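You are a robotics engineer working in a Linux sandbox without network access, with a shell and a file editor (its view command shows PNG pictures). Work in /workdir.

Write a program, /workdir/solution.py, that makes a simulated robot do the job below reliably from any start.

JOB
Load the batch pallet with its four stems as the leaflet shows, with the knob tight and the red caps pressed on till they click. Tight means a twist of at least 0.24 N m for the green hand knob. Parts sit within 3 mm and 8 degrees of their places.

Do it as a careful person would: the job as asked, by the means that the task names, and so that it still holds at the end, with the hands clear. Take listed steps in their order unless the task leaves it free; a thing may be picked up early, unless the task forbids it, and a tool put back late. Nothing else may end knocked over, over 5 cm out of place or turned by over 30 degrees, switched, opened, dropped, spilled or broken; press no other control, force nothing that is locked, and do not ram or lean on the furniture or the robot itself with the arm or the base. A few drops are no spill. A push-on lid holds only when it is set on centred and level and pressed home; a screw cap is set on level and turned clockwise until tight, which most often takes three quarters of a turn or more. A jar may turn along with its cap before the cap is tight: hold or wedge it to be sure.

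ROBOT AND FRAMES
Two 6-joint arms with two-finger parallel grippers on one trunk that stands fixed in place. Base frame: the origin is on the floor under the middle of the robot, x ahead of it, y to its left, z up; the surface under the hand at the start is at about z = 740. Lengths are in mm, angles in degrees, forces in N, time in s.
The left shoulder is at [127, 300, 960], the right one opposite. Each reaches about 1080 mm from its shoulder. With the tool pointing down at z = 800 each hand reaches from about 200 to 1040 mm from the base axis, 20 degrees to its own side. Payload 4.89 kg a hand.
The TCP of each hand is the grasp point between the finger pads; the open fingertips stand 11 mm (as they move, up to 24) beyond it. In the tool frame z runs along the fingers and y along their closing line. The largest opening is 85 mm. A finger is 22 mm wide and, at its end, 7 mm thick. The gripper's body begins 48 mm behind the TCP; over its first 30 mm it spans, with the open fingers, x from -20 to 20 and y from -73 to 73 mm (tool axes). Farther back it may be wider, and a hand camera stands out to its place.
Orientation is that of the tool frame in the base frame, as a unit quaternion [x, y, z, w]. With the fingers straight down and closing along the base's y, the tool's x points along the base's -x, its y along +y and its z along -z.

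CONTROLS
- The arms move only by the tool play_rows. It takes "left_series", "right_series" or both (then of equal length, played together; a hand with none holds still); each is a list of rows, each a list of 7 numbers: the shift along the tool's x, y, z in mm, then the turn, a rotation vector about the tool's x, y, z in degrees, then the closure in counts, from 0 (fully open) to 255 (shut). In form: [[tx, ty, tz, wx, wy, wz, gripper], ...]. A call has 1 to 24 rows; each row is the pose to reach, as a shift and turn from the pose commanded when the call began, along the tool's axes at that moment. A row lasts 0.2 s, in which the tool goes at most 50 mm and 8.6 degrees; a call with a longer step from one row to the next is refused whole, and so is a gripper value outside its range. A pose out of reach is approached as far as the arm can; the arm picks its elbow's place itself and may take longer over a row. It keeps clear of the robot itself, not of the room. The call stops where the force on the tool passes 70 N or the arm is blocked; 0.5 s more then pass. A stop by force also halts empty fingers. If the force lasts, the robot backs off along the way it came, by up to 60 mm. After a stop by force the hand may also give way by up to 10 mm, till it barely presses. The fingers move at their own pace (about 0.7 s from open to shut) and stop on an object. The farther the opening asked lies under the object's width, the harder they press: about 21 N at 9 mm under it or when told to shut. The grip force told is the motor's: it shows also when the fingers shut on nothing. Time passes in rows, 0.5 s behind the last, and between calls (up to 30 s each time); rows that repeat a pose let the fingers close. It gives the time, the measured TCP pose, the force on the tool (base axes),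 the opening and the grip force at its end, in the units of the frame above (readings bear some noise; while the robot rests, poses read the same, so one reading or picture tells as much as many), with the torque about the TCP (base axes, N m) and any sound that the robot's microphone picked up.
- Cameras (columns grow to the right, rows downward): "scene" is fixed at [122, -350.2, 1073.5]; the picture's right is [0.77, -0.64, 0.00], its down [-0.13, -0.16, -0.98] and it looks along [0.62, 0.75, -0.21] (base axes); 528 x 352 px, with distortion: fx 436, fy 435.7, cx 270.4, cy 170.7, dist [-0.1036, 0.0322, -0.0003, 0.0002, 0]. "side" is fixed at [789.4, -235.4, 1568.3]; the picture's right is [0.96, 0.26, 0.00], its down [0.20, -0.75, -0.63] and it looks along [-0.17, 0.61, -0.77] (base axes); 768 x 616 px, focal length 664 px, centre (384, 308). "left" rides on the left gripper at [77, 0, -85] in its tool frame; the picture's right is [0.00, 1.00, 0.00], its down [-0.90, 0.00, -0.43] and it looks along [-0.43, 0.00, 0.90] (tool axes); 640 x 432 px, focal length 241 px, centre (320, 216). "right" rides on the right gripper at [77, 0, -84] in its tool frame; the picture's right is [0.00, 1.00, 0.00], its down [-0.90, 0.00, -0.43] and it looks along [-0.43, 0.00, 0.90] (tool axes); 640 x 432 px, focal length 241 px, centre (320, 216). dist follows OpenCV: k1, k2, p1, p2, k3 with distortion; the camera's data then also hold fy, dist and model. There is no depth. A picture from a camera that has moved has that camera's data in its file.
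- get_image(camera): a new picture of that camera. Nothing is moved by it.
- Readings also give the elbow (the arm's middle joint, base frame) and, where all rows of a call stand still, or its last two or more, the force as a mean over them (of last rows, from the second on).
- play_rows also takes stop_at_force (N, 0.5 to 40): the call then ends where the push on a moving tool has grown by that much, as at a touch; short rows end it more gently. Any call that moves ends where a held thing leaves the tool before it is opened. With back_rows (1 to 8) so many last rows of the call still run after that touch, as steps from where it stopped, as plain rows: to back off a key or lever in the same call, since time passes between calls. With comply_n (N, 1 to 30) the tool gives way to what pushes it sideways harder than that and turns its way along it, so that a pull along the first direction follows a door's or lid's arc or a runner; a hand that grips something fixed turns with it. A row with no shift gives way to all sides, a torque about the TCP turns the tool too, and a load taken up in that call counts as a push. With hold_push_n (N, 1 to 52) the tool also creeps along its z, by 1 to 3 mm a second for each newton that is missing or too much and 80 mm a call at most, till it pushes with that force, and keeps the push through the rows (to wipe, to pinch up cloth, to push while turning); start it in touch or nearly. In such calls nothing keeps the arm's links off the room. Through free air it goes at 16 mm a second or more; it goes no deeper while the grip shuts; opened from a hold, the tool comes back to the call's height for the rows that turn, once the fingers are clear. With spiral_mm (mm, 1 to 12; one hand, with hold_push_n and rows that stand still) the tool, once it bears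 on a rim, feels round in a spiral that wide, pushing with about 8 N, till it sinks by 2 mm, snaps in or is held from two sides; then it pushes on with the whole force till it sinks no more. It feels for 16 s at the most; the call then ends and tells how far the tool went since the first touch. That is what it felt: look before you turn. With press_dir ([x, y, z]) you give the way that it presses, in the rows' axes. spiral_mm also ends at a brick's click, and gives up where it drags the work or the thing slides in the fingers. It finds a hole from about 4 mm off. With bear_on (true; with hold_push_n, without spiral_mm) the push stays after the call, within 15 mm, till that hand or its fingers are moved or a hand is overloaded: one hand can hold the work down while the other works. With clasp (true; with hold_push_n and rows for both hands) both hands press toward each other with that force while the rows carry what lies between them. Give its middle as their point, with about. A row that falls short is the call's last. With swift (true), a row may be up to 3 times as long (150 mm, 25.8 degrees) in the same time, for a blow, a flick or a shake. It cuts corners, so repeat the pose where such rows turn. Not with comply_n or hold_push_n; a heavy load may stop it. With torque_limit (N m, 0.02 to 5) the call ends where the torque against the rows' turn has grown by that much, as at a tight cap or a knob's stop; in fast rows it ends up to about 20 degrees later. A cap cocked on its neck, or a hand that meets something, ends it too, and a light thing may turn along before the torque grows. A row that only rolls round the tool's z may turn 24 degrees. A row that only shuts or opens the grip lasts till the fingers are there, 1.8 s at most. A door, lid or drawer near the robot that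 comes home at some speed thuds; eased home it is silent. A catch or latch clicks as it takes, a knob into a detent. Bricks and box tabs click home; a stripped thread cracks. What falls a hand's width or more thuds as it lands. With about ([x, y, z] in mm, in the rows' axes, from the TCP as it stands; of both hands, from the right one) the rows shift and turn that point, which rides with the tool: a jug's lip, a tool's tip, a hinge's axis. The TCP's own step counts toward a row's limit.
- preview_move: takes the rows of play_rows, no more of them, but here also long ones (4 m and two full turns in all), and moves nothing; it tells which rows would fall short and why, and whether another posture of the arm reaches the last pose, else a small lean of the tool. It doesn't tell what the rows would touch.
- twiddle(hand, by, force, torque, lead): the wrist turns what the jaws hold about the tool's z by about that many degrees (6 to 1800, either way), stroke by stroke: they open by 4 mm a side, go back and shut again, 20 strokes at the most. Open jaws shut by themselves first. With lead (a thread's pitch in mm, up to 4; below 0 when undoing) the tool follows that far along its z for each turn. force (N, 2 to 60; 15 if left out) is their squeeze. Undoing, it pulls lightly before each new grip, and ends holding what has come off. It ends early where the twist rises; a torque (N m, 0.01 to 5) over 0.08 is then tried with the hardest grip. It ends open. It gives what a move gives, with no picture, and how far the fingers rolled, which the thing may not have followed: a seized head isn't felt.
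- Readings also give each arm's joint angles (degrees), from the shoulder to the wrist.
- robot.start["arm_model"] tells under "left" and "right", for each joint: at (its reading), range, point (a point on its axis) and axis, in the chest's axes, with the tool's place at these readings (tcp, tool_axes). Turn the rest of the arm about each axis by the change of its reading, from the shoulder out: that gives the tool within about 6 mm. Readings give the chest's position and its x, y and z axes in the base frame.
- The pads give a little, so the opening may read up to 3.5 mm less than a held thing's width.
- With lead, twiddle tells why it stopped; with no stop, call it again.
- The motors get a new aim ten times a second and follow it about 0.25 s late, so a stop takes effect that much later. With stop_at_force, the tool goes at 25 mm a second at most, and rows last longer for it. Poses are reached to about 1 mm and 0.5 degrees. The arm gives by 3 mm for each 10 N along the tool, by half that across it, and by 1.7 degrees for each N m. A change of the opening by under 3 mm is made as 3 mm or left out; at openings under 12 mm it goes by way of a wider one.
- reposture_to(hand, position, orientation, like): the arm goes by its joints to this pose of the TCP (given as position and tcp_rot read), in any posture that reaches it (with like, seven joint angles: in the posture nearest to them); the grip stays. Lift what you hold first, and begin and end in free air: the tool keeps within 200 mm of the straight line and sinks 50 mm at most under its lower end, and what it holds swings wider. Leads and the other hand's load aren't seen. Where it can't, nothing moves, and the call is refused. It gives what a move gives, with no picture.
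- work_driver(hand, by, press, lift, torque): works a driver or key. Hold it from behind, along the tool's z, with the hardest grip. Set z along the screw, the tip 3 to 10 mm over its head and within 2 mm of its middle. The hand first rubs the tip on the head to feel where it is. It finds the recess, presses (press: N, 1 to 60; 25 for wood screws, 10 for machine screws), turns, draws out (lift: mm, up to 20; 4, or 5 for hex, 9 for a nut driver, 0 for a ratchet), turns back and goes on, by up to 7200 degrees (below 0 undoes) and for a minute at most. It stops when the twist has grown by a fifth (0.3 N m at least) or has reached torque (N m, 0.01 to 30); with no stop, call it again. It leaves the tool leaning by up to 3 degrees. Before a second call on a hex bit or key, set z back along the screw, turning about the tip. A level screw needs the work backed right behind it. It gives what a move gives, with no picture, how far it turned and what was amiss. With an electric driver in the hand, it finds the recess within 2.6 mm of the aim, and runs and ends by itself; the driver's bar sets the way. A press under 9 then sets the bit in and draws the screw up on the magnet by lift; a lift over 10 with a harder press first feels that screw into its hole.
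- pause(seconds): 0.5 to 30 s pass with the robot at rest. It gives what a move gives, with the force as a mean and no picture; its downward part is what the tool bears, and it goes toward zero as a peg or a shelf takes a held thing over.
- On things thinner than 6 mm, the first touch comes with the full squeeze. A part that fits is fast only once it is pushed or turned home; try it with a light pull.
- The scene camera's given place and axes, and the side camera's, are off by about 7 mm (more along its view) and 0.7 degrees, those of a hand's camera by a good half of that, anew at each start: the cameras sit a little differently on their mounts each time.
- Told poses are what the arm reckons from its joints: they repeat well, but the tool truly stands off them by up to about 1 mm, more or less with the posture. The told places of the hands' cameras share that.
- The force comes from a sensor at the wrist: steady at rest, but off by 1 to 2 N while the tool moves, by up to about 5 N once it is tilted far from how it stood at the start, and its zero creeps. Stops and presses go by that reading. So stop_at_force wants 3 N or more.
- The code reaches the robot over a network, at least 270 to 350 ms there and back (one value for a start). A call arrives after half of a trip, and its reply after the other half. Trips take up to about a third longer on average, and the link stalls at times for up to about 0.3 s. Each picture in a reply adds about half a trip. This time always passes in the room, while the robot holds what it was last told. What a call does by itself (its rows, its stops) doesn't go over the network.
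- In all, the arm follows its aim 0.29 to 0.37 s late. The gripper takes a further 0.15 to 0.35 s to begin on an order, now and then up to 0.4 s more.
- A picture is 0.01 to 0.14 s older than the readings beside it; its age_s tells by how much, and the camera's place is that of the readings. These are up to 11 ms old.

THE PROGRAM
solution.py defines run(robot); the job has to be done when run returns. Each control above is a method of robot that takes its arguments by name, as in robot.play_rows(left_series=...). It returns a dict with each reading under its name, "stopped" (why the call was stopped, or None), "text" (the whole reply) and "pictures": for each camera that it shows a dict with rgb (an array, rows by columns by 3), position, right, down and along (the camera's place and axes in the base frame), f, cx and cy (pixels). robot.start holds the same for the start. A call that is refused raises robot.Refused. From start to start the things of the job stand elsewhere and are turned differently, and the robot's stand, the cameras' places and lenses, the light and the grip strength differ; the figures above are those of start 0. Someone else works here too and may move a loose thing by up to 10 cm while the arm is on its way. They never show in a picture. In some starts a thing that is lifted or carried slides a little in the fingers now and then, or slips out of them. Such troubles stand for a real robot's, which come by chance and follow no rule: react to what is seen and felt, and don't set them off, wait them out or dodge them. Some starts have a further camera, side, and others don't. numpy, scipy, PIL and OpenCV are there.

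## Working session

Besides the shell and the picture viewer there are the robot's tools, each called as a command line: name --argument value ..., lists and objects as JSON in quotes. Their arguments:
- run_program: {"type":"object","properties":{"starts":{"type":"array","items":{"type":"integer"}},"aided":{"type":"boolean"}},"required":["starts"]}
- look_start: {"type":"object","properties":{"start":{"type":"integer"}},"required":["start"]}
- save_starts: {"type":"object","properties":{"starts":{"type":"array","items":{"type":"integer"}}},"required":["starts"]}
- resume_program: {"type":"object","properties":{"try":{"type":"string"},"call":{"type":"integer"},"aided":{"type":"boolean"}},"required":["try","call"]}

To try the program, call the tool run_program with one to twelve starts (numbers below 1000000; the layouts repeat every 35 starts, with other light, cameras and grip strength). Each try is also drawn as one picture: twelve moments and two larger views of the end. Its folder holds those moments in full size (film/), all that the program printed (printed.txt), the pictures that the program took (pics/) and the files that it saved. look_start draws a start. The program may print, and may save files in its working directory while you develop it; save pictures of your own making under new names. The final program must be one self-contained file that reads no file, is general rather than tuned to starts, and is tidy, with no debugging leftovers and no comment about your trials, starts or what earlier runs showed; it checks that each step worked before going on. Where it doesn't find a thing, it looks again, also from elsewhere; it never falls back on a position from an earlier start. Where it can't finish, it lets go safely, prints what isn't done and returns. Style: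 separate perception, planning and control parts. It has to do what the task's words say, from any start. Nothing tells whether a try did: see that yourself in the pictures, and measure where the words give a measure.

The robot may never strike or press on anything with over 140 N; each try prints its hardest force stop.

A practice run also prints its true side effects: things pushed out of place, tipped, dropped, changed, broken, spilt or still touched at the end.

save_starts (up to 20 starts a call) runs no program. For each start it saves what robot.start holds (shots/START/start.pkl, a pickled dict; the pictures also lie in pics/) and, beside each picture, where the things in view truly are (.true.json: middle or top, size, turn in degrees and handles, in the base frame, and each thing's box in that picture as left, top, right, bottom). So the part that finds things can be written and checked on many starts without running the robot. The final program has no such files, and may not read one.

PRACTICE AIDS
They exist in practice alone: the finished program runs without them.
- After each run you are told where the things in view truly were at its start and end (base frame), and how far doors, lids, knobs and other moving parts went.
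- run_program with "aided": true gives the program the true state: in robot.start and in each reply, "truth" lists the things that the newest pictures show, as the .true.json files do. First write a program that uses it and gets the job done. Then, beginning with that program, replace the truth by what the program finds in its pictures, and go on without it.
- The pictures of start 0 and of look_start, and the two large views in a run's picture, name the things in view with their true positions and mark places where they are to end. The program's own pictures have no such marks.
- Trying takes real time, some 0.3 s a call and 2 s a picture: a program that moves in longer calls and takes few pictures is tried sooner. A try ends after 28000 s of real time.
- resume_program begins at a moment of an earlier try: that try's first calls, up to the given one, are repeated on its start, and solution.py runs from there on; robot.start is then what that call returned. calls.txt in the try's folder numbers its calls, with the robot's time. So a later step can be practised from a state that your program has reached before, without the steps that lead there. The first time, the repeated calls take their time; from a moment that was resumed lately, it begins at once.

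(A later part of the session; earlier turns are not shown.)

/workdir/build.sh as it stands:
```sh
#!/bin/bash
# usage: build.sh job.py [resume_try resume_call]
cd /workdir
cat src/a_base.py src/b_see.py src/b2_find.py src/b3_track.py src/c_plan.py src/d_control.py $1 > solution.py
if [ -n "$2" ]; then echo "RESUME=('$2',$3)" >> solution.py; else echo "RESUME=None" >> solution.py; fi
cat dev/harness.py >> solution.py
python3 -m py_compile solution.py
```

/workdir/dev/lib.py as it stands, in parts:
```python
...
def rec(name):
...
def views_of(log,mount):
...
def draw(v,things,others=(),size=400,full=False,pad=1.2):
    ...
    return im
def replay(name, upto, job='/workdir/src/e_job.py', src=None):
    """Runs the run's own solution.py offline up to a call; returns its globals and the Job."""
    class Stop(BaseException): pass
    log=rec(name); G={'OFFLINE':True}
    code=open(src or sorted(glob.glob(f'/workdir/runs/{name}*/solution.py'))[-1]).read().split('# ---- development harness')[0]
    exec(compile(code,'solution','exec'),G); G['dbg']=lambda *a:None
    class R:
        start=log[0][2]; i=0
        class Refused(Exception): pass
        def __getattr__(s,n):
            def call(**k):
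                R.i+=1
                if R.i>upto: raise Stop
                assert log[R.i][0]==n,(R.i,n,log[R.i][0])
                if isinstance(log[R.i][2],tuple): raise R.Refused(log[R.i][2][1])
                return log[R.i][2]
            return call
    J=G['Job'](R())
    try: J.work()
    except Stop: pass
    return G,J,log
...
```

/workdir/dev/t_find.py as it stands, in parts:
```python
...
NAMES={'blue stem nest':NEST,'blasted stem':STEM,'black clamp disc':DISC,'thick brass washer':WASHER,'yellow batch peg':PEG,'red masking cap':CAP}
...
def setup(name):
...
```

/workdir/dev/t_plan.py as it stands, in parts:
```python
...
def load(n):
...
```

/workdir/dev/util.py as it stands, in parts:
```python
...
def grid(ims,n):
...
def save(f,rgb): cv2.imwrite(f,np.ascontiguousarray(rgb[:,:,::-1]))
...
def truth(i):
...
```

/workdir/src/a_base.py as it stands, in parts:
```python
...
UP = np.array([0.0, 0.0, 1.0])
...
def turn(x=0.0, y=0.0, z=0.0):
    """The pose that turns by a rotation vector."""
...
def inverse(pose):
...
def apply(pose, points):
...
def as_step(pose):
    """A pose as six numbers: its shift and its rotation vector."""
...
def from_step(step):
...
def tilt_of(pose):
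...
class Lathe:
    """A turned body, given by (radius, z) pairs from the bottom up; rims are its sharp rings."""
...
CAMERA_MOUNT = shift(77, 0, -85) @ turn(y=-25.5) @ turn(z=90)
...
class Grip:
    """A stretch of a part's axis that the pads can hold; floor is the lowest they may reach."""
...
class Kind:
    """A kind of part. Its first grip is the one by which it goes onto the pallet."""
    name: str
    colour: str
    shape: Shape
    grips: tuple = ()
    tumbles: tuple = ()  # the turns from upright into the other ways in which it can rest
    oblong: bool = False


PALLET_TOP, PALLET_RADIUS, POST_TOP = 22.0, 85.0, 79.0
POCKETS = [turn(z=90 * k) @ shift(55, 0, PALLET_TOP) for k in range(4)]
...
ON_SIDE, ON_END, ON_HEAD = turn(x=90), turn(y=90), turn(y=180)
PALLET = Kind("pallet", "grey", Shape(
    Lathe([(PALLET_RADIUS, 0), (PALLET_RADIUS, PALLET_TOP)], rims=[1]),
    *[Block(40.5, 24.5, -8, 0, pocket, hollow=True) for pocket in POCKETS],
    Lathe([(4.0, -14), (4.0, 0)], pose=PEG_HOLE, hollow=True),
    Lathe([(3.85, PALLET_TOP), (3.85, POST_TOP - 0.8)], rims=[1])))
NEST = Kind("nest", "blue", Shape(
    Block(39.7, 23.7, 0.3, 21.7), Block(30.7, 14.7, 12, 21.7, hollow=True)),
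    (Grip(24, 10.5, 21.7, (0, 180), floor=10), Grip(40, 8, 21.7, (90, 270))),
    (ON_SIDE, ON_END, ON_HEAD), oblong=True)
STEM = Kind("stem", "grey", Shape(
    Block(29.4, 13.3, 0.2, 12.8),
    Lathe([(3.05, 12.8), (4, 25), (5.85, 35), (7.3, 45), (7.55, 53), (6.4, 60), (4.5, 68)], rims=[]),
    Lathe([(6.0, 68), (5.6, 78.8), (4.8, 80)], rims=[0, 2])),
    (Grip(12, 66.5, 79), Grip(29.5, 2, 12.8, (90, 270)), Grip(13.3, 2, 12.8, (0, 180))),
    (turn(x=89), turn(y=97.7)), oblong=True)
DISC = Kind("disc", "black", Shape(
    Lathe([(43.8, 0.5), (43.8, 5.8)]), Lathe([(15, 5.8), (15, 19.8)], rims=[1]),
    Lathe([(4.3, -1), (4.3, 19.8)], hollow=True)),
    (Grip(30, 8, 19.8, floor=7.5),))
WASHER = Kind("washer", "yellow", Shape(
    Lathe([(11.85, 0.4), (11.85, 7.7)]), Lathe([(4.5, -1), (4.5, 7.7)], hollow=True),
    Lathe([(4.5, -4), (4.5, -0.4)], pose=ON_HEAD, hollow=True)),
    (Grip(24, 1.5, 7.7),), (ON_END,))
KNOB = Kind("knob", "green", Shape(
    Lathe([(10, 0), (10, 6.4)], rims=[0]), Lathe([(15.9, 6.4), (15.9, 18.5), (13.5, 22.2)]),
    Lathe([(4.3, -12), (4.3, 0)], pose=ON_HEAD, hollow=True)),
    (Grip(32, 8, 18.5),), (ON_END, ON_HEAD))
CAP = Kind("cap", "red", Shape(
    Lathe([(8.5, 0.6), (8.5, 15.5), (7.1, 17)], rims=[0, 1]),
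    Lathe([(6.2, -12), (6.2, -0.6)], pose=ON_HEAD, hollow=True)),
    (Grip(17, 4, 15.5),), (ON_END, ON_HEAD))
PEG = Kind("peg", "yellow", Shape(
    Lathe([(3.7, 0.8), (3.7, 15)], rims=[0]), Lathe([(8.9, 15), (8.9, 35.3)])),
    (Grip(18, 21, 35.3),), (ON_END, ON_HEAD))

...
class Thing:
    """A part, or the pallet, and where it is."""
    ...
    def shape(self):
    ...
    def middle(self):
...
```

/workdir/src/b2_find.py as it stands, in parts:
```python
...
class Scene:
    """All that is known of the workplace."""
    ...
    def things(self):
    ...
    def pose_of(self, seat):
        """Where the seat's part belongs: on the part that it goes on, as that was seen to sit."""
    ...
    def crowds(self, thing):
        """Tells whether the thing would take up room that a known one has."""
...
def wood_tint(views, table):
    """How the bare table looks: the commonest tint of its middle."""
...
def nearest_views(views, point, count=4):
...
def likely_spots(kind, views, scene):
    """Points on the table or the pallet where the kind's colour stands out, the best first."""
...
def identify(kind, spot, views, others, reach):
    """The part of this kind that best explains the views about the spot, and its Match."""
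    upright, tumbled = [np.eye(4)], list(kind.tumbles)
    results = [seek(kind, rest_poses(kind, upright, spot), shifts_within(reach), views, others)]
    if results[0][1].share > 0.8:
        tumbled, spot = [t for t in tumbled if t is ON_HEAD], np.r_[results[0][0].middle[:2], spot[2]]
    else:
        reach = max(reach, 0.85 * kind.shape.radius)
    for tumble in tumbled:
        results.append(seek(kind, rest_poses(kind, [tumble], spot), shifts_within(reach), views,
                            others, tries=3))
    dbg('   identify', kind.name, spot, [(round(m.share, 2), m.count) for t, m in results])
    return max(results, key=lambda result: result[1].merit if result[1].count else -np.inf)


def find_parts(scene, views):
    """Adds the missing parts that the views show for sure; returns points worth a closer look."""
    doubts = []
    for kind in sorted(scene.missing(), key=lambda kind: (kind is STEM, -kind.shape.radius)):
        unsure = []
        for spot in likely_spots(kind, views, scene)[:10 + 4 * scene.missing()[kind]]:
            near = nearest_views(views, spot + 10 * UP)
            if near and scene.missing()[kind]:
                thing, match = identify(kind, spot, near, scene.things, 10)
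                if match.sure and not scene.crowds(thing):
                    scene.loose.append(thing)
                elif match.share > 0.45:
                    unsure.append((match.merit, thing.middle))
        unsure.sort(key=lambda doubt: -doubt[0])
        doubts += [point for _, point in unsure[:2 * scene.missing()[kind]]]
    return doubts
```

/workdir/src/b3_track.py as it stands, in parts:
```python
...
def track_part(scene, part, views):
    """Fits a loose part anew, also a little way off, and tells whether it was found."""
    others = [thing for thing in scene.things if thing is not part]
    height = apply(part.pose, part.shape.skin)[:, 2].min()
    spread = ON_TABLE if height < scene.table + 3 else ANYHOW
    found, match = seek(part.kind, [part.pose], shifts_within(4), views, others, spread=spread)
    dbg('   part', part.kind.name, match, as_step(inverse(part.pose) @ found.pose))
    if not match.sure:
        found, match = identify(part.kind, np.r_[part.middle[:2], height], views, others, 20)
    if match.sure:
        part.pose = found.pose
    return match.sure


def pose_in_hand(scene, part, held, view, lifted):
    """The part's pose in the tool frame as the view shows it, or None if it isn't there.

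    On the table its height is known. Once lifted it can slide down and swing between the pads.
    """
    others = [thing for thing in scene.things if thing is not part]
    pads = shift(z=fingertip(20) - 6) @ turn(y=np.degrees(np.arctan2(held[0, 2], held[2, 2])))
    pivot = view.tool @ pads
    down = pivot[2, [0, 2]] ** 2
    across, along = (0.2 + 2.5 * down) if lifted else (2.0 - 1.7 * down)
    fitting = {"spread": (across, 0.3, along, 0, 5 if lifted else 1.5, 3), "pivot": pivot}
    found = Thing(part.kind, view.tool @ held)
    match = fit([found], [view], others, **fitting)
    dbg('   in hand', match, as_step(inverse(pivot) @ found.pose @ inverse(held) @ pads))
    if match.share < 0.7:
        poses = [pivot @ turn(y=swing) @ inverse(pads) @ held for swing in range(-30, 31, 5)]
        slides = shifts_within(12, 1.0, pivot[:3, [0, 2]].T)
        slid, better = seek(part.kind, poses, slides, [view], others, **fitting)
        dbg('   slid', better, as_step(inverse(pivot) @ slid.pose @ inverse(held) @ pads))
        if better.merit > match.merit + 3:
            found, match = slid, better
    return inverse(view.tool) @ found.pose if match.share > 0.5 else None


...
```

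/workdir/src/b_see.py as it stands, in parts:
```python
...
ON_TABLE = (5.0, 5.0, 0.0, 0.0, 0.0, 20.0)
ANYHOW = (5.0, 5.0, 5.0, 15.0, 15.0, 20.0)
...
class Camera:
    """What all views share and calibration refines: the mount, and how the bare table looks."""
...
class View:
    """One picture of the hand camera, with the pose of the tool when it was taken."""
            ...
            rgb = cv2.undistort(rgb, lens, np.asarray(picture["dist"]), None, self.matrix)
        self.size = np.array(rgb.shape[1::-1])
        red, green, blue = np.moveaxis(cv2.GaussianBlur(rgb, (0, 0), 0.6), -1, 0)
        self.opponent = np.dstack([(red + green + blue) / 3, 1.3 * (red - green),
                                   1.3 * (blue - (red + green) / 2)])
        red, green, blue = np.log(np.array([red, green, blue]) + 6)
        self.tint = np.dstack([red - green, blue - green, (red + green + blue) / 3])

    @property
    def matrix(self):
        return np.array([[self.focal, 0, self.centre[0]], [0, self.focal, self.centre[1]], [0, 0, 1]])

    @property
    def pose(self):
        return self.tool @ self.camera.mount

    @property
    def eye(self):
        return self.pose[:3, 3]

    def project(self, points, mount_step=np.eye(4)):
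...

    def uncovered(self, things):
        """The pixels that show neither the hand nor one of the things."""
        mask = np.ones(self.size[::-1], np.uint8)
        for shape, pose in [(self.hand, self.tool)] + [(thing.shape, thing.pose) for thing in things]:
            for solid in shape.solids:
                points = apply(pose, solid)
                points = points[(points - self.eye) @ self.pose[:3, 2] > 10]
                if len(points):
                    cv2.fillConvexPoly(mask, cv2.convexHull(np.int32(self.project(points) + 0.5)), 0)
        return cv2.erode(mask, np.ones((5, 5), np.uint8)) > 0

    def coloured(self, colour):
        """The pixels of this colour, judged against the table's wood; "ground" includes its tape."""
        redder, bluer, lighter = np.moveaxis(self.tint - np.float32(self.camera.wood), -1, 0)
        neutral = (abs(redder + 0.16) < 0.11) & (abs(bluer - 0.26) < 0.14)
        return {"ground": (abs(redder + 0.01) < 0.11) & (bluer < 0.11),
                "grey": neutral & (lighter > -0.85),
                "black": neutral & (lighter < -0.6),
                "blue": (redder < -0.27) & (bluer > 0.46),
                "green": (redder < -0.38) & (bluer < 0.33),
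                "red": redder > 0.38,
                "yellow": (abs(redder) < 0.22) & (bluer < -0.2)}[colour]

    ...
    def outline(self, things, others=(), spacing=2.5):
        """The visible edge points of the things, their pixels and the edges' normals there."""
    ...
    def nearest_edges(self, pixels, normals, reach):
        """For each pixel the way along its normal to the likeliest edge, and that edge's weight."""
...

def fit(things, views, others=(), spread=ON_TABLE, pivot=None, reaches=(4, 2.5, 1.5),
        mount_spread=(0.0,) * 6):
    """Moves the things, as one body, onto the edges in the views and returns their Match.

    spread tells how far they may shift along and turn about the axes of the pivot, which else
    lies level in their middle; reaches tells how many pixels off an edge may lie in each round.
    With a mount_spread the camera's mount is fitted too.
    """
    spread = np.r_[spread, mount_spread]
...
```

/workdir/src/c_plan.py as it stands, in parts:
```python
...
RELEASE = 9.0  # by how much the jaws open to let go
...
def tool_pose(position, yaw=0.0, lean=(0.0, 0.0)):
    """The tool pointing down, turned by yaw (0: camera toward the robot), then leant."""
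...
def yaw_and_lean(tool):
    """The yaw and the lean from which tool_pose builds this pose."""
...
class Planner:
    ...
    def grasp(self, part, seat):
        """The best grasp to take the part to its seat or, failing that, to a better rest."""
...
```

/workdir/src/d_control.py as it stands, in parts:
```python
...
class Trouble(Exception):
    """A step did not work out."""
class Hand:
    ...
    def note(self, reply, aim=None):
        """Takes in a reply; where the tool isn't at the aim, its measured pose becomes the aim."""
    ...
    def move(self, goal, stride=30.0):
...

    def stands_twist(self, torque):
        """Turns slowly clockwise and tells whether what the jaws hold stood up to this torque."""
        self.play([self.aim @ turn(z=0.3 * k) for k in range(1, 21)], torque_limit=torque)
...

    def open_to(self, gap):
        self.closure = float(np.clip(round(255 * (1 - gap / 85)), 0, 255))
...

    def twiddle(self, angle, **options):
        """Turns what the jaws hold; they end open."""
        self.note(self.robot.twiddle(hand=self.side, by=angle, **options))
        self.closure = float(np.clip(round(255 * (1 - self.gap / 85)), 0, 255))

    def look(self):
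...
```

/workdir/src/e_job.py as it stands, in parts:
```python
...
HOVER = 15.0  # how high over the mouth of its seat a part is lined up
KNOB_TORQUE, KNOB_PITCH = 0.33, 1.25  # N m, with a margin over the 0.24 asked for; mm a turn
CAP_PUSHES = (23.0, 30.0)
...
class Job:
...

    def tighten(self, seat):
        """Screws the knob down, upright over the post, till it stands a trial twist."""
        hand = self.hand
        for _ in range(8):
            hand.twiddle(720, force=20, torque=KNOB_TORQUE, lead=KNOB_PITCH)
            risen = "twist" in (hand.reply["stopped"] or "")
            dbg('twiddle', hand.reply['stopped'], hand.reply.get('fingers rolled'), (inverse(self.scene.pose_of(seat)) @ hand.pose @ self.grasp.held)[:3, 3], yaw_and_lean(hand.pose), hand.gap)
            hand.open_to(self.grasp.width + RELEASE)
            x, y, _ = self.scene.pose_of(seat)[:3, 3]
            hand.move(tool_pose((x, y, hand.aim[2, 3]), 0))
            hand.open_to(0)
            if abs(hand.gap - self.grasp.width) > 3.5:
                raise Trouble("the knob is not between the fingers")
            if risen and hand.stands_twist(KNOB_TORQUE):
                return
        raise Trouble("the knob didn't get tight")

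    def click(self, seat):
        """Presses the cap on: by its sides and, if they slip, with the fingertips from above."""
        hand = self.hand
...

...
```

```bash
cd /workdir && cat > /tmp/s.py <<'E'
exec(open('/workdir/dev/lib.py').read())
log=rec('019_start27'); cam=Camera(); cam.mount=CAMERA_MOUNT@from_step([0.49,-1.94,-5.1,-0.01,-0.05,0.10])
V=views_of(log,cam); cam.wood=wood_tint(V[3:15],740.5)
near=[v for v in V if v.call in (169,171,240,242,292,296)]
print([v.call for v in near])
t,m=identify(STEM,np.array([482,-6,740.5]),near[:4],[],10); print(m,t.pose.round(2))
for sp in (ON_TABLE,ANYHOW):
    u=Thing(STEM,t.pose); print(fit([u],near[:4],spread=sp),as_step(inverse(t.pose)@u.pose).round(1))
save('/tmp/a.png',grid([draw(v,[t],size=430,pad=1.05) for v in near],3))
E
python3 /tmp/s.py
```

```text
[169, 171, 240, 242, 292, 296]
   identify stem [482.   -6.  740.5] [(0.37, 514), (0.37, 490), (0.57, 486)]
Match(share=0.5732612814295548, count=486) [[-1.0000e-01  6.3000e-01  7.7000e-01  4.4269e+02]
 [ 8.0000e-02  7.7000e-01 -6.3000e-01  2.8220e+01]
 [-9.9000e-01  0.0000e+00 -1.3000e-01  7.5678e+02]
 [ 0.0000e+00  0.0000e+00  0.0000e+00  1.0000e+00]]
Match(share=0.6078035655611339, count=485) [ 0.   0.  -0.   0.5  0.   0.1]
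Match(share=0.6353932662622447, count=480) [1.  0.1 0.3 1.  0.5 0.3]
```

View /tmp/a.png

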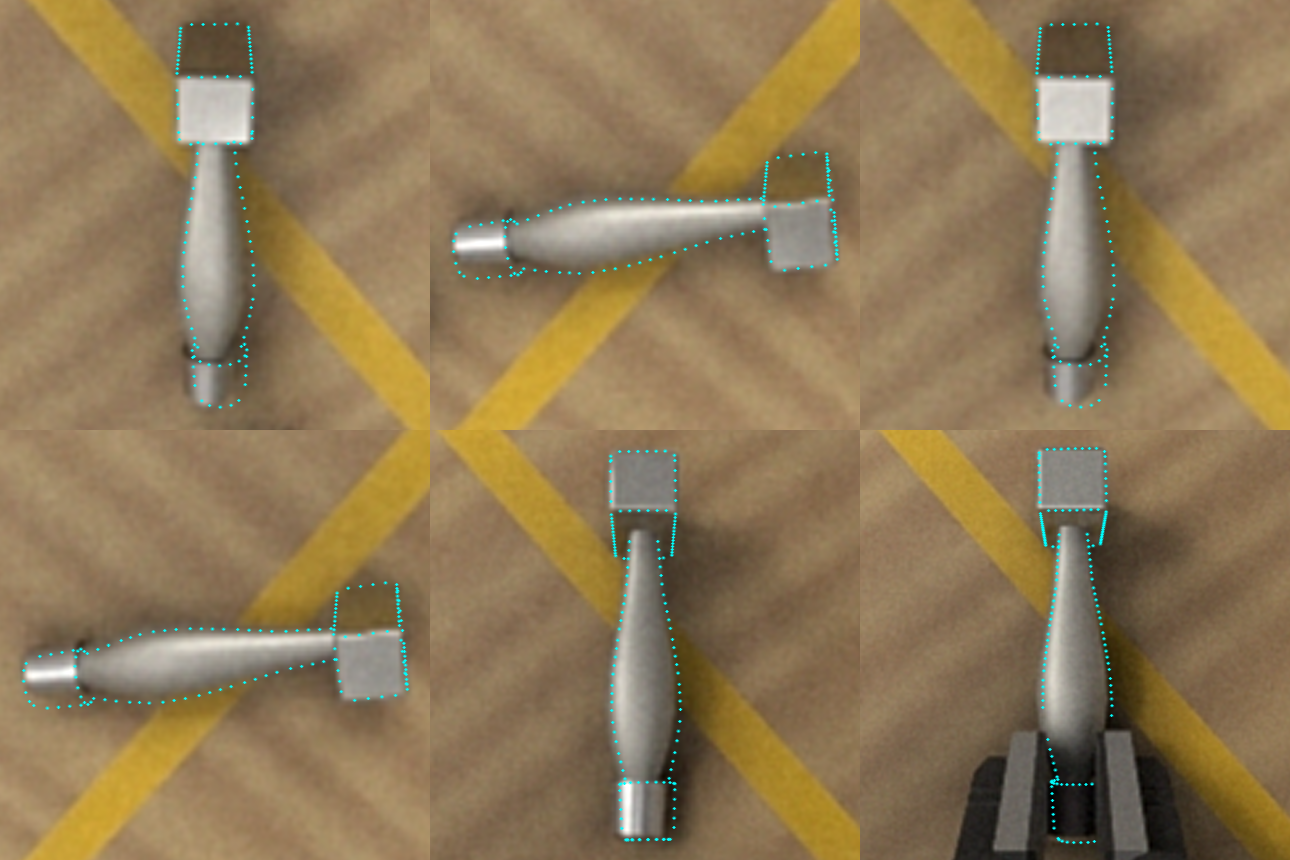

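```bash
cd /workdir && cat dev/t_find2.py; ls runs | grep "01[5-9]" | tr '\n' ' '; python3 -c "
exec(open('/workdir/dev/util.py').read())
print([(t['name'],t['centre']) for t in truth(27)])"
```

```text
exec(open('/workdir/dev/t_find.py').read().split('if __name__')[0])
import os
for name in sys.argv[1:]:
    dbg=lambda *a:None
    S,V=setup(name); T=[t for t in truth(int(name.split('start')[1])%35) if t['name'] in NAMES]
    t0=time.time(); D=find_parts(S,V)
    bad=[(th.kind.name,th.middle.round(),round(tilt_of(th.pose))) for th in S.loose if th.kind is not KNOB and (tilt_of(th.pose)>20 or min(apart(th.middle,t['centre']) for t in T if NAMES[t['name']] is th.kind)>2.5)]
    print('  time',round(time.time()-t0,1),{k.name:v for k,v in S.missing().items()},[d.round() for d in D],bad)
    F=Floor(V,S.table,S.things)
    pickle.dump((S.pallet.pose,[(t.kind.name,t.pose) for t in S.loose],F.bare,F.covered),open(f'/tmp/scene_{name[4:]}.pkl','wb'))
015_start0 015_start3 016_start10 016_start13 016_start15 016_start16 016_start23 016_start27 016_start32 016_start34 016_start4 016_start8 017_start24 018_start24 019_start16 019_start24 019_start27 [('round batch pallet', [619.0, 410.0, 780.0]), ('blue stem nest', [592.0, 568.0, 751.0]), ('blasted stem', [408.0, 314.0, 780.0]), ('blue stem nest', [690.0, 575.0, 751.0]), ('blasted stem', [418.0, 50.0, 780.0]), ('blue stem nest', [639.0, 718.0, 751.0]), ('blasted stem', [383.0, 227.0, 780.0]), ('blue stem nest', [423.0, 394.0, 751.0]), ('blasted stem', [530.0, -35.0, 780.0]), ('black clamp disc', [333.0, 529.0, 750.0]), ('thick brass washer', [678.0, 655.0, 744.0]), ('yellow batch peg', [569.0, 228.0, 758.0]), ('red masking cap', [458.0, 329.0, 748.0]), ('red masking cap', [517.0, 601.0, 748.0]), ('red masking cap', [422.0, 112.0, 748.0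]), ('red masking cap', [345.0, 205.0, 748.0])]
```

```bash
cd /workdir && cat dev/t_find.py | head -20; cat > dev/t_stats.py <<'E'
exec(open('/workdir/dev/t_find.py').read().split('if __name__')[0])
for name in sys.argv[1:]:
    dbg=lambda *a:None
    S,V=setup(name); T=[t for t in truth(int(name.split('start')[1])%35) if t['name'] in NAMES]
    find_parts(S,V); rows=[]
    known=list(S.loose)
    for t in known:
        near=nearest_views(V,t.middle); m=fit([Thing(t.kind,t.pose)],near,[o for o in S.things if o is not t])
        rows.append((name,t.kind.name,True,round(tilt_of(t.pose)),m.share,m.count,t.middle.round()))
    for kind in (NEST,STEM,DISC,WASHER,KNOB,CAP,PEG):
        for spot in likely_spots(kind,V,S)[:14]:
            near=nearest_views(V,spot+10*UP)
            if near:
                th,m=identify(kind,spot,near,S.things,10)
                if not S.crowds(th): rows.append((name,kind.name,False,round(tilt_of(th.pose)),m.share,m.count,th.middle.round()))
    pickle.dump(rows,open(f'/tmp/stats_{name}.pkl','wb'))
E
(python3 dev/t_stats.py 016_start10 016_start13 016_start15 016_start16 016_start23 > /tmp/o1 2>&1 &  python3 dev/t_stats.py 016_start27 016_start32 016_start34 016_start4 016_start8 > /tmp/o2 2>&1; wait); tail -3 /tmp/o1 /tmp/o2
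```

```text
exec(open('/workdir/dev/lib.py').read())
import time
NAMES={'blue stem nest':NEST,'blasted stem':STEM,'black clamp disc':DISC,'thick brass washer':WASHER,'yellow batch peg':PEG,'red masking cap':CAP}
_dbg=dbg
def setup(name):
    log=rec(name); cam=Camera(); V=views_of(log,cam); S=Scene(); S.table=740.5
    C=V[-3:]; V=V[3:-3]
    cam.wood=wood_tint(V,740); S.pallet=find_pallet(V,S.table)
    m=fit([S.pallet],C+nearest_views(V,S.pallet.middle,6),spread=(5,5,.05,0,0,10),reaches=(9,7,5,3,2,1.5),mount_spread=(6,6,6,1,1,1))
    turn_to_peg_hole(S.pallet,C)
    print(name,m,as_step(inverse(CAMERA_MOUNT)@cam.mount).round(1),S.pallet.pose[:3,3].round(1),round(S.pallet.yaw,1))
    S.floor=Floor(V+C,S.table,S.things)
    return S,V+C
if __name__=='__main__':
  for name in sys.argv[1:]:
    dbg=lambda *a:None
    S,V=setup(name); T=[t for t in truth(int(name.split('start')[1])%35) if t['name'] in NAMES]
    t0=time.time()
    for kind in (DISC,NEST,CAP,KNOB,PEG,WASHER,STEM):
        spots=likely_spots(kind,V,S,False); out=[]tail: option used in invalid context -- 3
```

```bash
cd /workdir && tail -n 2 /tmp/o1; python3 - <<'E'
import pickle,glob,numpy as np
R=[r for f in glob.glob('/tmp/stats_*.pkl') for r in pickle.load(open(f,'rb'))]
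for k in ('nest','stem','disc','washer','knob','cap','peg'):
    t=sorted((round(r[4],2),r[5]) for r in R if r[1]==k and r[2]); f=sorted([r for r in R if r[1]==k and not r[2]],key=lambda r:-(r[4]-0.45)*np.sqrt(r[5]))
    print(k,'true worst',t[:5],'n false',len(f))
    for r in f[:4]: print('     false',r[0][4:],r[3],round(r[4],2),r[5],r[6])
E
```

```text
016_start16 Match(share=0.8529632721197046, count=3144) [  2.3   4.1 -10.5   0.    0.    0. ] [727.9 404.4 740.5] -73.6
016_start23 Match(share=0.9083608208362154, count=3142) [-2.8  3.3  0.   0.  -0.1  0.1] [630.5 412.9 740.5] 115.0
nest true worst [(0.78, 257), (0.88, 338), (0.88, 356), (0.9, 273), (0.9, 352)] n false 0
stem true worst [(0.72, 313), (0.75, 195), (0.78, 366), (0.79, 340), (0.8, 433)] n false 137
     false start4 0 0.56 249 [1001.   25.  780.]
     false start4 89 0.54 219 [ 707. -164.  748.]
     false start34 98 0.6 80 [202. 271. 751.]
     false start16 89 0.54 217 [ 610. -114.  748.]
disc true worst [(0.78, 572), (0.8, 554), (0.83, 562), (0.88, 518), (0.89, 610)] n false 3
     false start16 0 0.21 363 [248. 314. 750.]
     false start16 0 0.17 297 [249. 662. 750.]
     false start16 0 0.19 363 [248. 315. 750.]
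washer true worst [(0.89, 196), (0.89, 204), (0.9, 171), (0.9, 201), (0.91, 199)] n false 21
     false start16 90 0.62 149 [725. -66. 752.]
     false start27 90 0.52 161 [622. -70. 752.]
     false start23 90 0.5 145 [595.  12. 752.]
     false start8 90 0.49 156 [623. -20. 752.]
knob true worst [(0.82, 278), (0.84, 294), (0.85, 155), (0.86, 247), (0.86, 292)] n false 0
cap true worst [(0.78, 145), (0.88, 91), (0.88, 108), (0.9, 88), (0.91, 86)] n false 35
     false start34 90 0.79 79 [ 614. -108.  749.]
     false start32 90 0.67 129 [ 816. -111.  749.]
     false start10 90 0.64 138 [564.  -5. 749.]
     false start15 90 0.65 125 [563. -58. 749.]
peg true worst [(0.73, 154), (0.82, 181), (0.88, 183), (0.9, 150), (0.91, 151)] n false 29
     false start10 180 0.52 126 [ 537. -136.  758.]
     false start8 90 0.51 146 [638. -21. 749.]
     false start13 90 0.5 130 [ 843. -120.  749.]
     false start16 90 0.49 149 [739. -69. 749.]
```

```bash
cd /workdir && python3 - <<'E'
p='src/b_see.py'; s=open(p).read()
a=s.index('    def uncovered(self'); b=s.index('    def coloured(self')
s=s[:a]+'''    def silhouette(self, shape, pose):
        mask = np.zeros(self.size[::-1], np.uint8)
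        for solid in shape.solids:
            points = apply(pose, solid)
            points = points[(points - self.eye) @ self.pose[:3, 2] > 10]
            if len(points):
                cv2.fillConvexPoly(mask, cv2.convexHull(np.int32(self.project(points) + 0.5)), 1)
        return mask

    def uncovered(self, things):
        """The pixels that show neither the hand nor one of the things."""
        mask = self.silhouette(self.hand, self.tool)
        for thing in things:
            mask |= self.silhouette(thing.shape, thing.pose)
        return cv2.dilate(mask, np.ones((5, 5), np.uint8)) == 0

'''+s[b:]
open(p,'w').write(s)
p='src/b2_find.py'; s=open(p).read()
s=s.replace('''def find_parts(scene, views):''','''def distinctness(thing, views, others):
    """By how much more of the thing's silhouette has its colour than of a band round it."""
    inside, around = [], []
    for view in views:
        body, free = view.silhouette(thing.shape, thing.pose), view.uncovered(others)
        distance = cv2.distanceTransform(1 - body, cv2.DIST_L2, 3)
        distance *= np.linalg.norm(thing.middle - view.eye) / view.focal
        coloured = view.coloured(thing.kind.colour)
        inside += list(coloured[free & (body > 0)])
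        around += list(coloured[free & (distance > 3) & (distance < 12)])
    return np.mean(inside + [0]) - np.mean(around + [0])


def find_parts(scene, views):''')
open(p,'w').write(s)
p='src/a_base.py'; s=open(p).read()
s=s.replace('''    Lathe([(3.7, 0.8), (3.7, 15)], rims=[0]), Lathe([(8.9, 15), (8.9, 35.3)])),
    (Grip(18, 21, 35.3),)''','''    Lathe([(3.7, 0.8), (3.7, 15)], rims=[0]), Lathe([(8.9, 15), (8.9, 34.6), (8.2, 35.7)], rims=[0, 2])),
    (Grip(18, 21, 34.6),)''')
open(p,'w').write(s)
p='dev/t_stats.py'; s=open(p).read()
s=s.replace("t.middle.round()))","t.middle.round(),distinctness(t,near,[o for o in S.loose if o is not t])))").replace("th.middle.round()))","th.middle.round(),distinctness(th,near,S.loose)))")
open(p,'w').write(s)
E
(python3 dev/t_stats.py 016_start10 016_start13 016_start15 016_start16 016_start23 > /tmp/o1 2>&1 &  python3 dev/t_stats.py 016_start27 016_start32 016_start34 016_start4 016_start8 > /tmp/o2 2>&1; wait); tail -n 2 /tmp/o1
python3 - <<'E'
import pickle,glob,numpy as np
R=[r for f in glob.glob('/tmp/stats_*.pkl') for r in pickle.load(open(f,'rb'))]
for k in ('nest','stem','disc','washer','knob','cap','peg'):
    t=sorted((round(float(r[7]),2),round(r[4],2)) for r in R if r[1]==k and r[2]); f=sorted([r for r in R if r[1]==k and not r[2] and r[4]>0.47],key=lambda r:-r[7])
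    print(k,'true worst',t[:5],'median',t[len(t)//2][0])
    for r in f[:5]: print('     false',r[0][4:],r[3],round(r[4],2),r[5],r[6],round(r[7],2))
E
cat > /tmp/s.py <<'E'
exec(open('/workdir/dev/lib.py').read())
log=rec('019_start27'); cam=Camera(); cam.mount=CAMERA_MOUNT@from_step([0.49,-1.94,-5.1,-0.01,-0.05,0.10])
V=views_of(log,cam); cam.wood=wood_tint(V[3:15],740.5)
for calls in ((169,171),(163,165,167),(254,256)):
    near=[v for v in V if v.call in calls]
    t,m=identify(STEM,np.array([482,-6,740.5]),near,[],10); print(distinctness(t,near,[]))
E
python3 /tmp/s.py
```

```text
016_start16 Match(share=0.8529632721197046, count=3144) [  2.3   4.1 -10.5   0.    0.    0. ] [727.9 404.4 740.5] -73.6
016_start23 Match(share=0.9083608208362154, count=3142) [-2.8  3.3  0.   0.  -0.1  0.1] [630.5 412.9 740.5] 115.0
nest true worst [(0.68, 0.96), (0.7, 0.9), (0.73, 0.78), (0.74, 0.9), (0.74, 0.96)] median 0.81
stem true worst [(0.2, 0.75), (0.22, 0.8), (0.26, 0.86), (0.28, 0.81), (0.28, 0.84)] median 0.39
     false start27 98 0.49 202 [ 508. -116.  751.] 0.41
     false start16 98 0.47 265 [ 651. -114.  751.] 0.4
     false start27 89 0.48 215 [ 511. -115.  748.] 0.37
     false start34 89 0.53 209 [ 603. -113.  748.] 0.36
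     false start8 89 0.48 248 [552. -64. 748.] 0.36
disc true worst [(0.56, 0.91), (0.65, 0.92), (0.72, 0.88), (0.74, 0.78), (0.79, 0.8)] median 0.79
washer true worst [(0.83, 0.9), (0.84, 0.99), (0.89, 0.89), (0.89, 0.91), (0.9, 0.9)] median 0.9
     false start8 90 0.49 156 [623. -20. 752.] 0.53
     false start27 90 0.52 161 [622. -70. 752.] 0.5
     false start23 90 0.48 137 [623. -71. 752.] 0.49
     false start16 90 0.62 149 [725. -66. 752.] 0.48
     false start23 90 0.5 145 [595.  12. 752.] 0.37
knob true worst [(0.84, 0.82), (0.86, 0.85), (0.86, 0.88), (0.87, 0.93), (0.89, 0.84)] median 0.89
cap true worst [(0.76, 0.78), (0.76, 0.96), (0.81, 0.88), (0.81, 0.97), (0.82, 0.91)] median 0.89
     false start16 90 0.53 42 [ 592. -133.  749.] 0.56
     false start23 90 0.64 79 [ 571. -125.  749.] 0.53
     false start16 90 0.49 107 [ 671. -133.  749.] 0.52
     false start34 90 0.79 79 [ 614. -108.  749.] 0.52
     false start27 90 0.67 76 [ 570. -125.  749.] 0.51
peg true worst [(0.81, 0.91), (0.85, 0.87), (0.88, 0.9), (0.89, 0.84), (0.89, 0.89)] median 0.93
     false start23 90 0.48 158 [637. -69. 749.] 0.36
     false start10 90 0.47 176 [640.  32. 749.] 0.3
     false start32 90 0.48 151 [894. -72. 749.] 0.28
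     false start16 90 0.53 155 [739. -67. 749.] 0.27
     false start13 90 0.49 126 [ 843. -120.  749.] 0.25
   identify stem [482.   -6.  740.5] [(0.39, 256), (0.35, 246), (0.57, 246)]
0.6696222050886661
   identify stem [482.   -6.  740.5] [(0.39, 190), (0.4, 223), (0.72, 205)]
0.5659305993690852
   identify stem [482.   -6.  740.5] [(0.35, 187), (0.43, 185), (0.69, 183)]
0.6397163120567376
```

```bash
cd /workdir && python3 - <<'E'
p='src/a_base.py'; s=open(p).read()
s=s.replace('''    oblong: bool = False

''','''    oblong: bool = False
    proof: float = 0.95  # the evidence, from edges and colour, that tells it from look-alikes

''')
s=s.replace("(turn(x=89), turn(y=97.7)), oblong=True)","(turn(x=89), turn(y=97.7)), oblong=True, proof=0.8)")
s=s.replace("(Grip(17, 4, 15.5),), (ON_END, ON_HEAD))","(Grip(17, 4, 15.5),), (ON_END, ON_HEAD), proof=1.08)")
open(p,'w').write(s)

p='src/b_see.py'; s=open(p).read()
s=s.replace('''
    @property
    def sure(self):
        return self.share > 0.7 and self.merit > 20
''','')
s=s.replace('''def fit(things,''','''def agreement(thing, view, others):
    """The share of the thing's edge points that the view shows just where they should be."""
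    _, pixels, normals = view.outline([thing], others)
    if not len(pixels):
        return 0.0
    offset, weight = view.nearest_edges(pixels, normals, 1.5)
    return float(np.mean(weight * (abs(offset) < 0.9)))


def fit(things,''')
open(p,'w').write(s)

p='src/b2_find.py'; s=open(p).read()
s=s.replace('''    if not match.sure:
        camera.mount = CAMERA_MOUNT
    return match.sure
''','''    if match.share < 0.65:
        camera.mount = CAMERA_MOUNT
    return match.share >= 0.65
''')
s=s.replace('''def find_parts(scene, views):''','''def is_there(thing, match, views, others, allowance=0.0):
    """Tells whether the edges and the colour together prove a fitted part."""
    parts = [other for other in others if other.kind is not PALLET]
    if match.count < 25 or match.share < 0.5:
        return False
    evidence = match.share + distinctness(thing, views, parts) / 2
    dbg('   evidence', thing.kind.name, thing.middle, tilt_of(thing.pose), match, evidence)
    return evidence + allowance > thing.kind.proof


def find_parts(scene, views):''')
s=s.replace("if match.sure and not scene.crowds(thing):","if is_there(thing, match, near, scene.things) and not scene.crowds(thing):")
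s=s.replace('''    dbg('   identify', kind.name, spot, [(round(m.share, 2), m.count) for t, m in results])
''','')
open(p,'w').write(s)

p='src/b3_track.py'; s=open(p).read()
s=s.replace('''    if not match.sure:
        found, match = identify(part.kind, np.r_[part.middle[:2], height], views, others, 20)
    if match.sure:
        part.pose = found.pose
    return match.sure
''','''    if not is_there(found, match, views, others, 0.1):
        found, match = identify(part.kind, np.r_[part.middle[:2], height], views, others, 20)
        if not is_there(found, match, views, others):
            return False
    part.pose = found.pose
    return True
''')
s=s.replace('''    On the table its height is known. Once lifted it can slide down and swing between the pads.
''','''    On the table its height is known. Once lifted it can slide down and swing between the pads,
    but one view leaves that vague, so the pose is changed only for one that fits clearly better.
''')
s=s.replace('''    match = fit([found], [view], others, **fitting)
    dbg('   in hand', match,''','''    before = agreement(found, view, others)
    match = fit([found], [view], others, **fitting)
    dbg('   in hand', before, match,''')
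s=s.replace('''    if match.share < 0.7:
        poses =''','''    if lifted and before > max(match.share - 0.1, 0.55):
        return held
    if match.share < 0.65:
        poses =''')
s=s.replace("if better.merit > match.merit + 3:","if better.share > match.share + 0.15 and better.count > 0.6 * match.count:")
open(p,'w').write(s)

p='src/d_control.py'; s=open(p).read()
a=s.index('    def stands_twist'); b=s.index('    def open_to')
s=s[:a]+s[b:]
s=s.replace('''        """Turns what the jaws hold; they end open."""
        self.note(self.robot.twiddle(hand=self.side, by=angle, **options))
        self.closure = float(np.clip(round(255 * (1 - self.gap / 85)), 0, 255))
''','''        """Turns what the jaws hold and ends open; tells whether the twist rose to the torque."""
        self.note(self.robot.twiddle(hand=self.side, by=angle, **options))
        self.closure = float(np.clip(round(255 * (1 - self.gap / 85)), 0, 255))
        return "torque asked" in (self.reply["stopped"] or "")
''')
open(p,'w').write(s)

p='src/e_job.py'; s=open(p).read()
a=s.index('    def tighten'); b=s.index('    def click')
s=s[:a]+'''    def tighten(self, seat):
        """Screws the knob down till it has stood the torque in two grips running."""
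        hand, stood = self.hand, 0
        for torque in KNOB_TORQUES:
            stood = stood + 1 if hand.twiddle(720, force=20, torque=torque, lead=KNOB_PITCH) else 0
            dbg('twiddle', hand.reply['stopped'], hand.reply.get('fingers rolled'), (inverse(self.scene.pose_of(seat)) @ hand.pose @ self.grasp.held)[:3, 3], yaw_and_lean(hand.pose), hand.gap, hand.reply.get('heard'))
            if stood > 1 and hand.reply["fingers rolled"] < 30:
                return
            hand.open_to(self.grasp.width + RELEASE)
            x, y, _ = self.scene.pose_of(seat)[:3, 3]
            hand.move(tool_pose((x, y, hand.aim[2, 3]), 0))
            hand.open_to(0)
            if abs(hand.gap - self.grasp.width) > 3.5:
                raise Trouble("the knob is not between the fingers")
        raise Trouble("the knob didn't get tight")

'''+s[b:]
s=s.replace("KNOB_TORQUE, KNOB_PITCH = 0.33, 1.25  # N m, with a margin over the 0.24 asked for; mm a turn",
"KNOB_TORQUES = 6 * [0.34] + 3 * [0.29]  # N m, over the 0.24 asked for; less where the fingers slip\nKNOB_PITCH = 1.25")
open(p,'w').write(s)
E
cat > /tmp/s.py <<'E'
exec(open('/workdir/dev/lib.py').read())
for mount,wood,held,pics in pickle.load(open('/tmp/peg.pkl','rb')):
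    cam=Camera(); cam.mount=mount; cam.wood=wood; sc=Scene(); part=Thing(PEG,np.eye(4))
    for i,(p,g) in enumerate(pics):
        h=pose_in_hand(sc,part,held,View(p,cam,g),i>0); print(h is held); held=h
E
python3 /tmp/s.py
```

```text
   in hand 0.73 Match(share=0.8492433492429664, count=62) [ 0.45 -0.03  0.06 -0.    1.16  0.17]
False
   in hand 0.9 Match(share=0.9648991734626239, count=64) [-0.01  0.12 -0.17 -0.    0.24  0.08]
True
   in hand 0.91 Match(share=0.9435200035297953, count=63) [ 0.    0.13 -0.18  0.   -0.22  0.02]
True
   in hand 0.77 Match(share=0.9227599618288164, count=65) [-0.04  0.04 -0.22  0.    1.24  0.04]
False
   in hand 0.75 Match(share=0.913562834227408, count=61) [ 0.37 -0.04  0.01 -0.    0.93  0.02]
False
   in hand 0.61 Match(share=0.9081291828349817, count=57) [-0.01  0.13 -1.02 -0.    0.53 -0.  ]
False
   in hand 0.93 Match(share=0.9683012078591593, count=56) [ 0.02  0.02 -0.05  0.    0.33 -0.  ]
True
   in hand 0.89 Match(share=0.8908015410322215, count=56) [ 0.01 -0.   -0.07 -0.   -0.05  0.  ]
True
```

```bash
cd /workdir && ./build.sh src/e_job.py
cat > dev/brief.sh <<'E'
#!/bin/bash
# brief.sh run_prefix : the unusual lines of each log
for d in /workdir/runs/$1*; do echo "== $(basename $d) grip $(grep -m1 ' grip ' $d/log.txt | awk '{print $4}') $(grep cpu $d/log.txt)"
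grep -E "TROUBLE|set down|vanished|slid|press (8|10|30|38)|Traceback|Error" $d/log.txt | cut -c1-${2:-90} | sed 's/stopped in row 8 (left hand)://'
grep twiddle $d/log.txt | grep -v "twiddle None" | sed 's/the twist at the wrist rose to the torque asked for//' | awk '{printf "%s ", $3} END {print " <- last twiddles"}'
done
E
chmod +x dev/brief.sh
```

```text
(no output)
```

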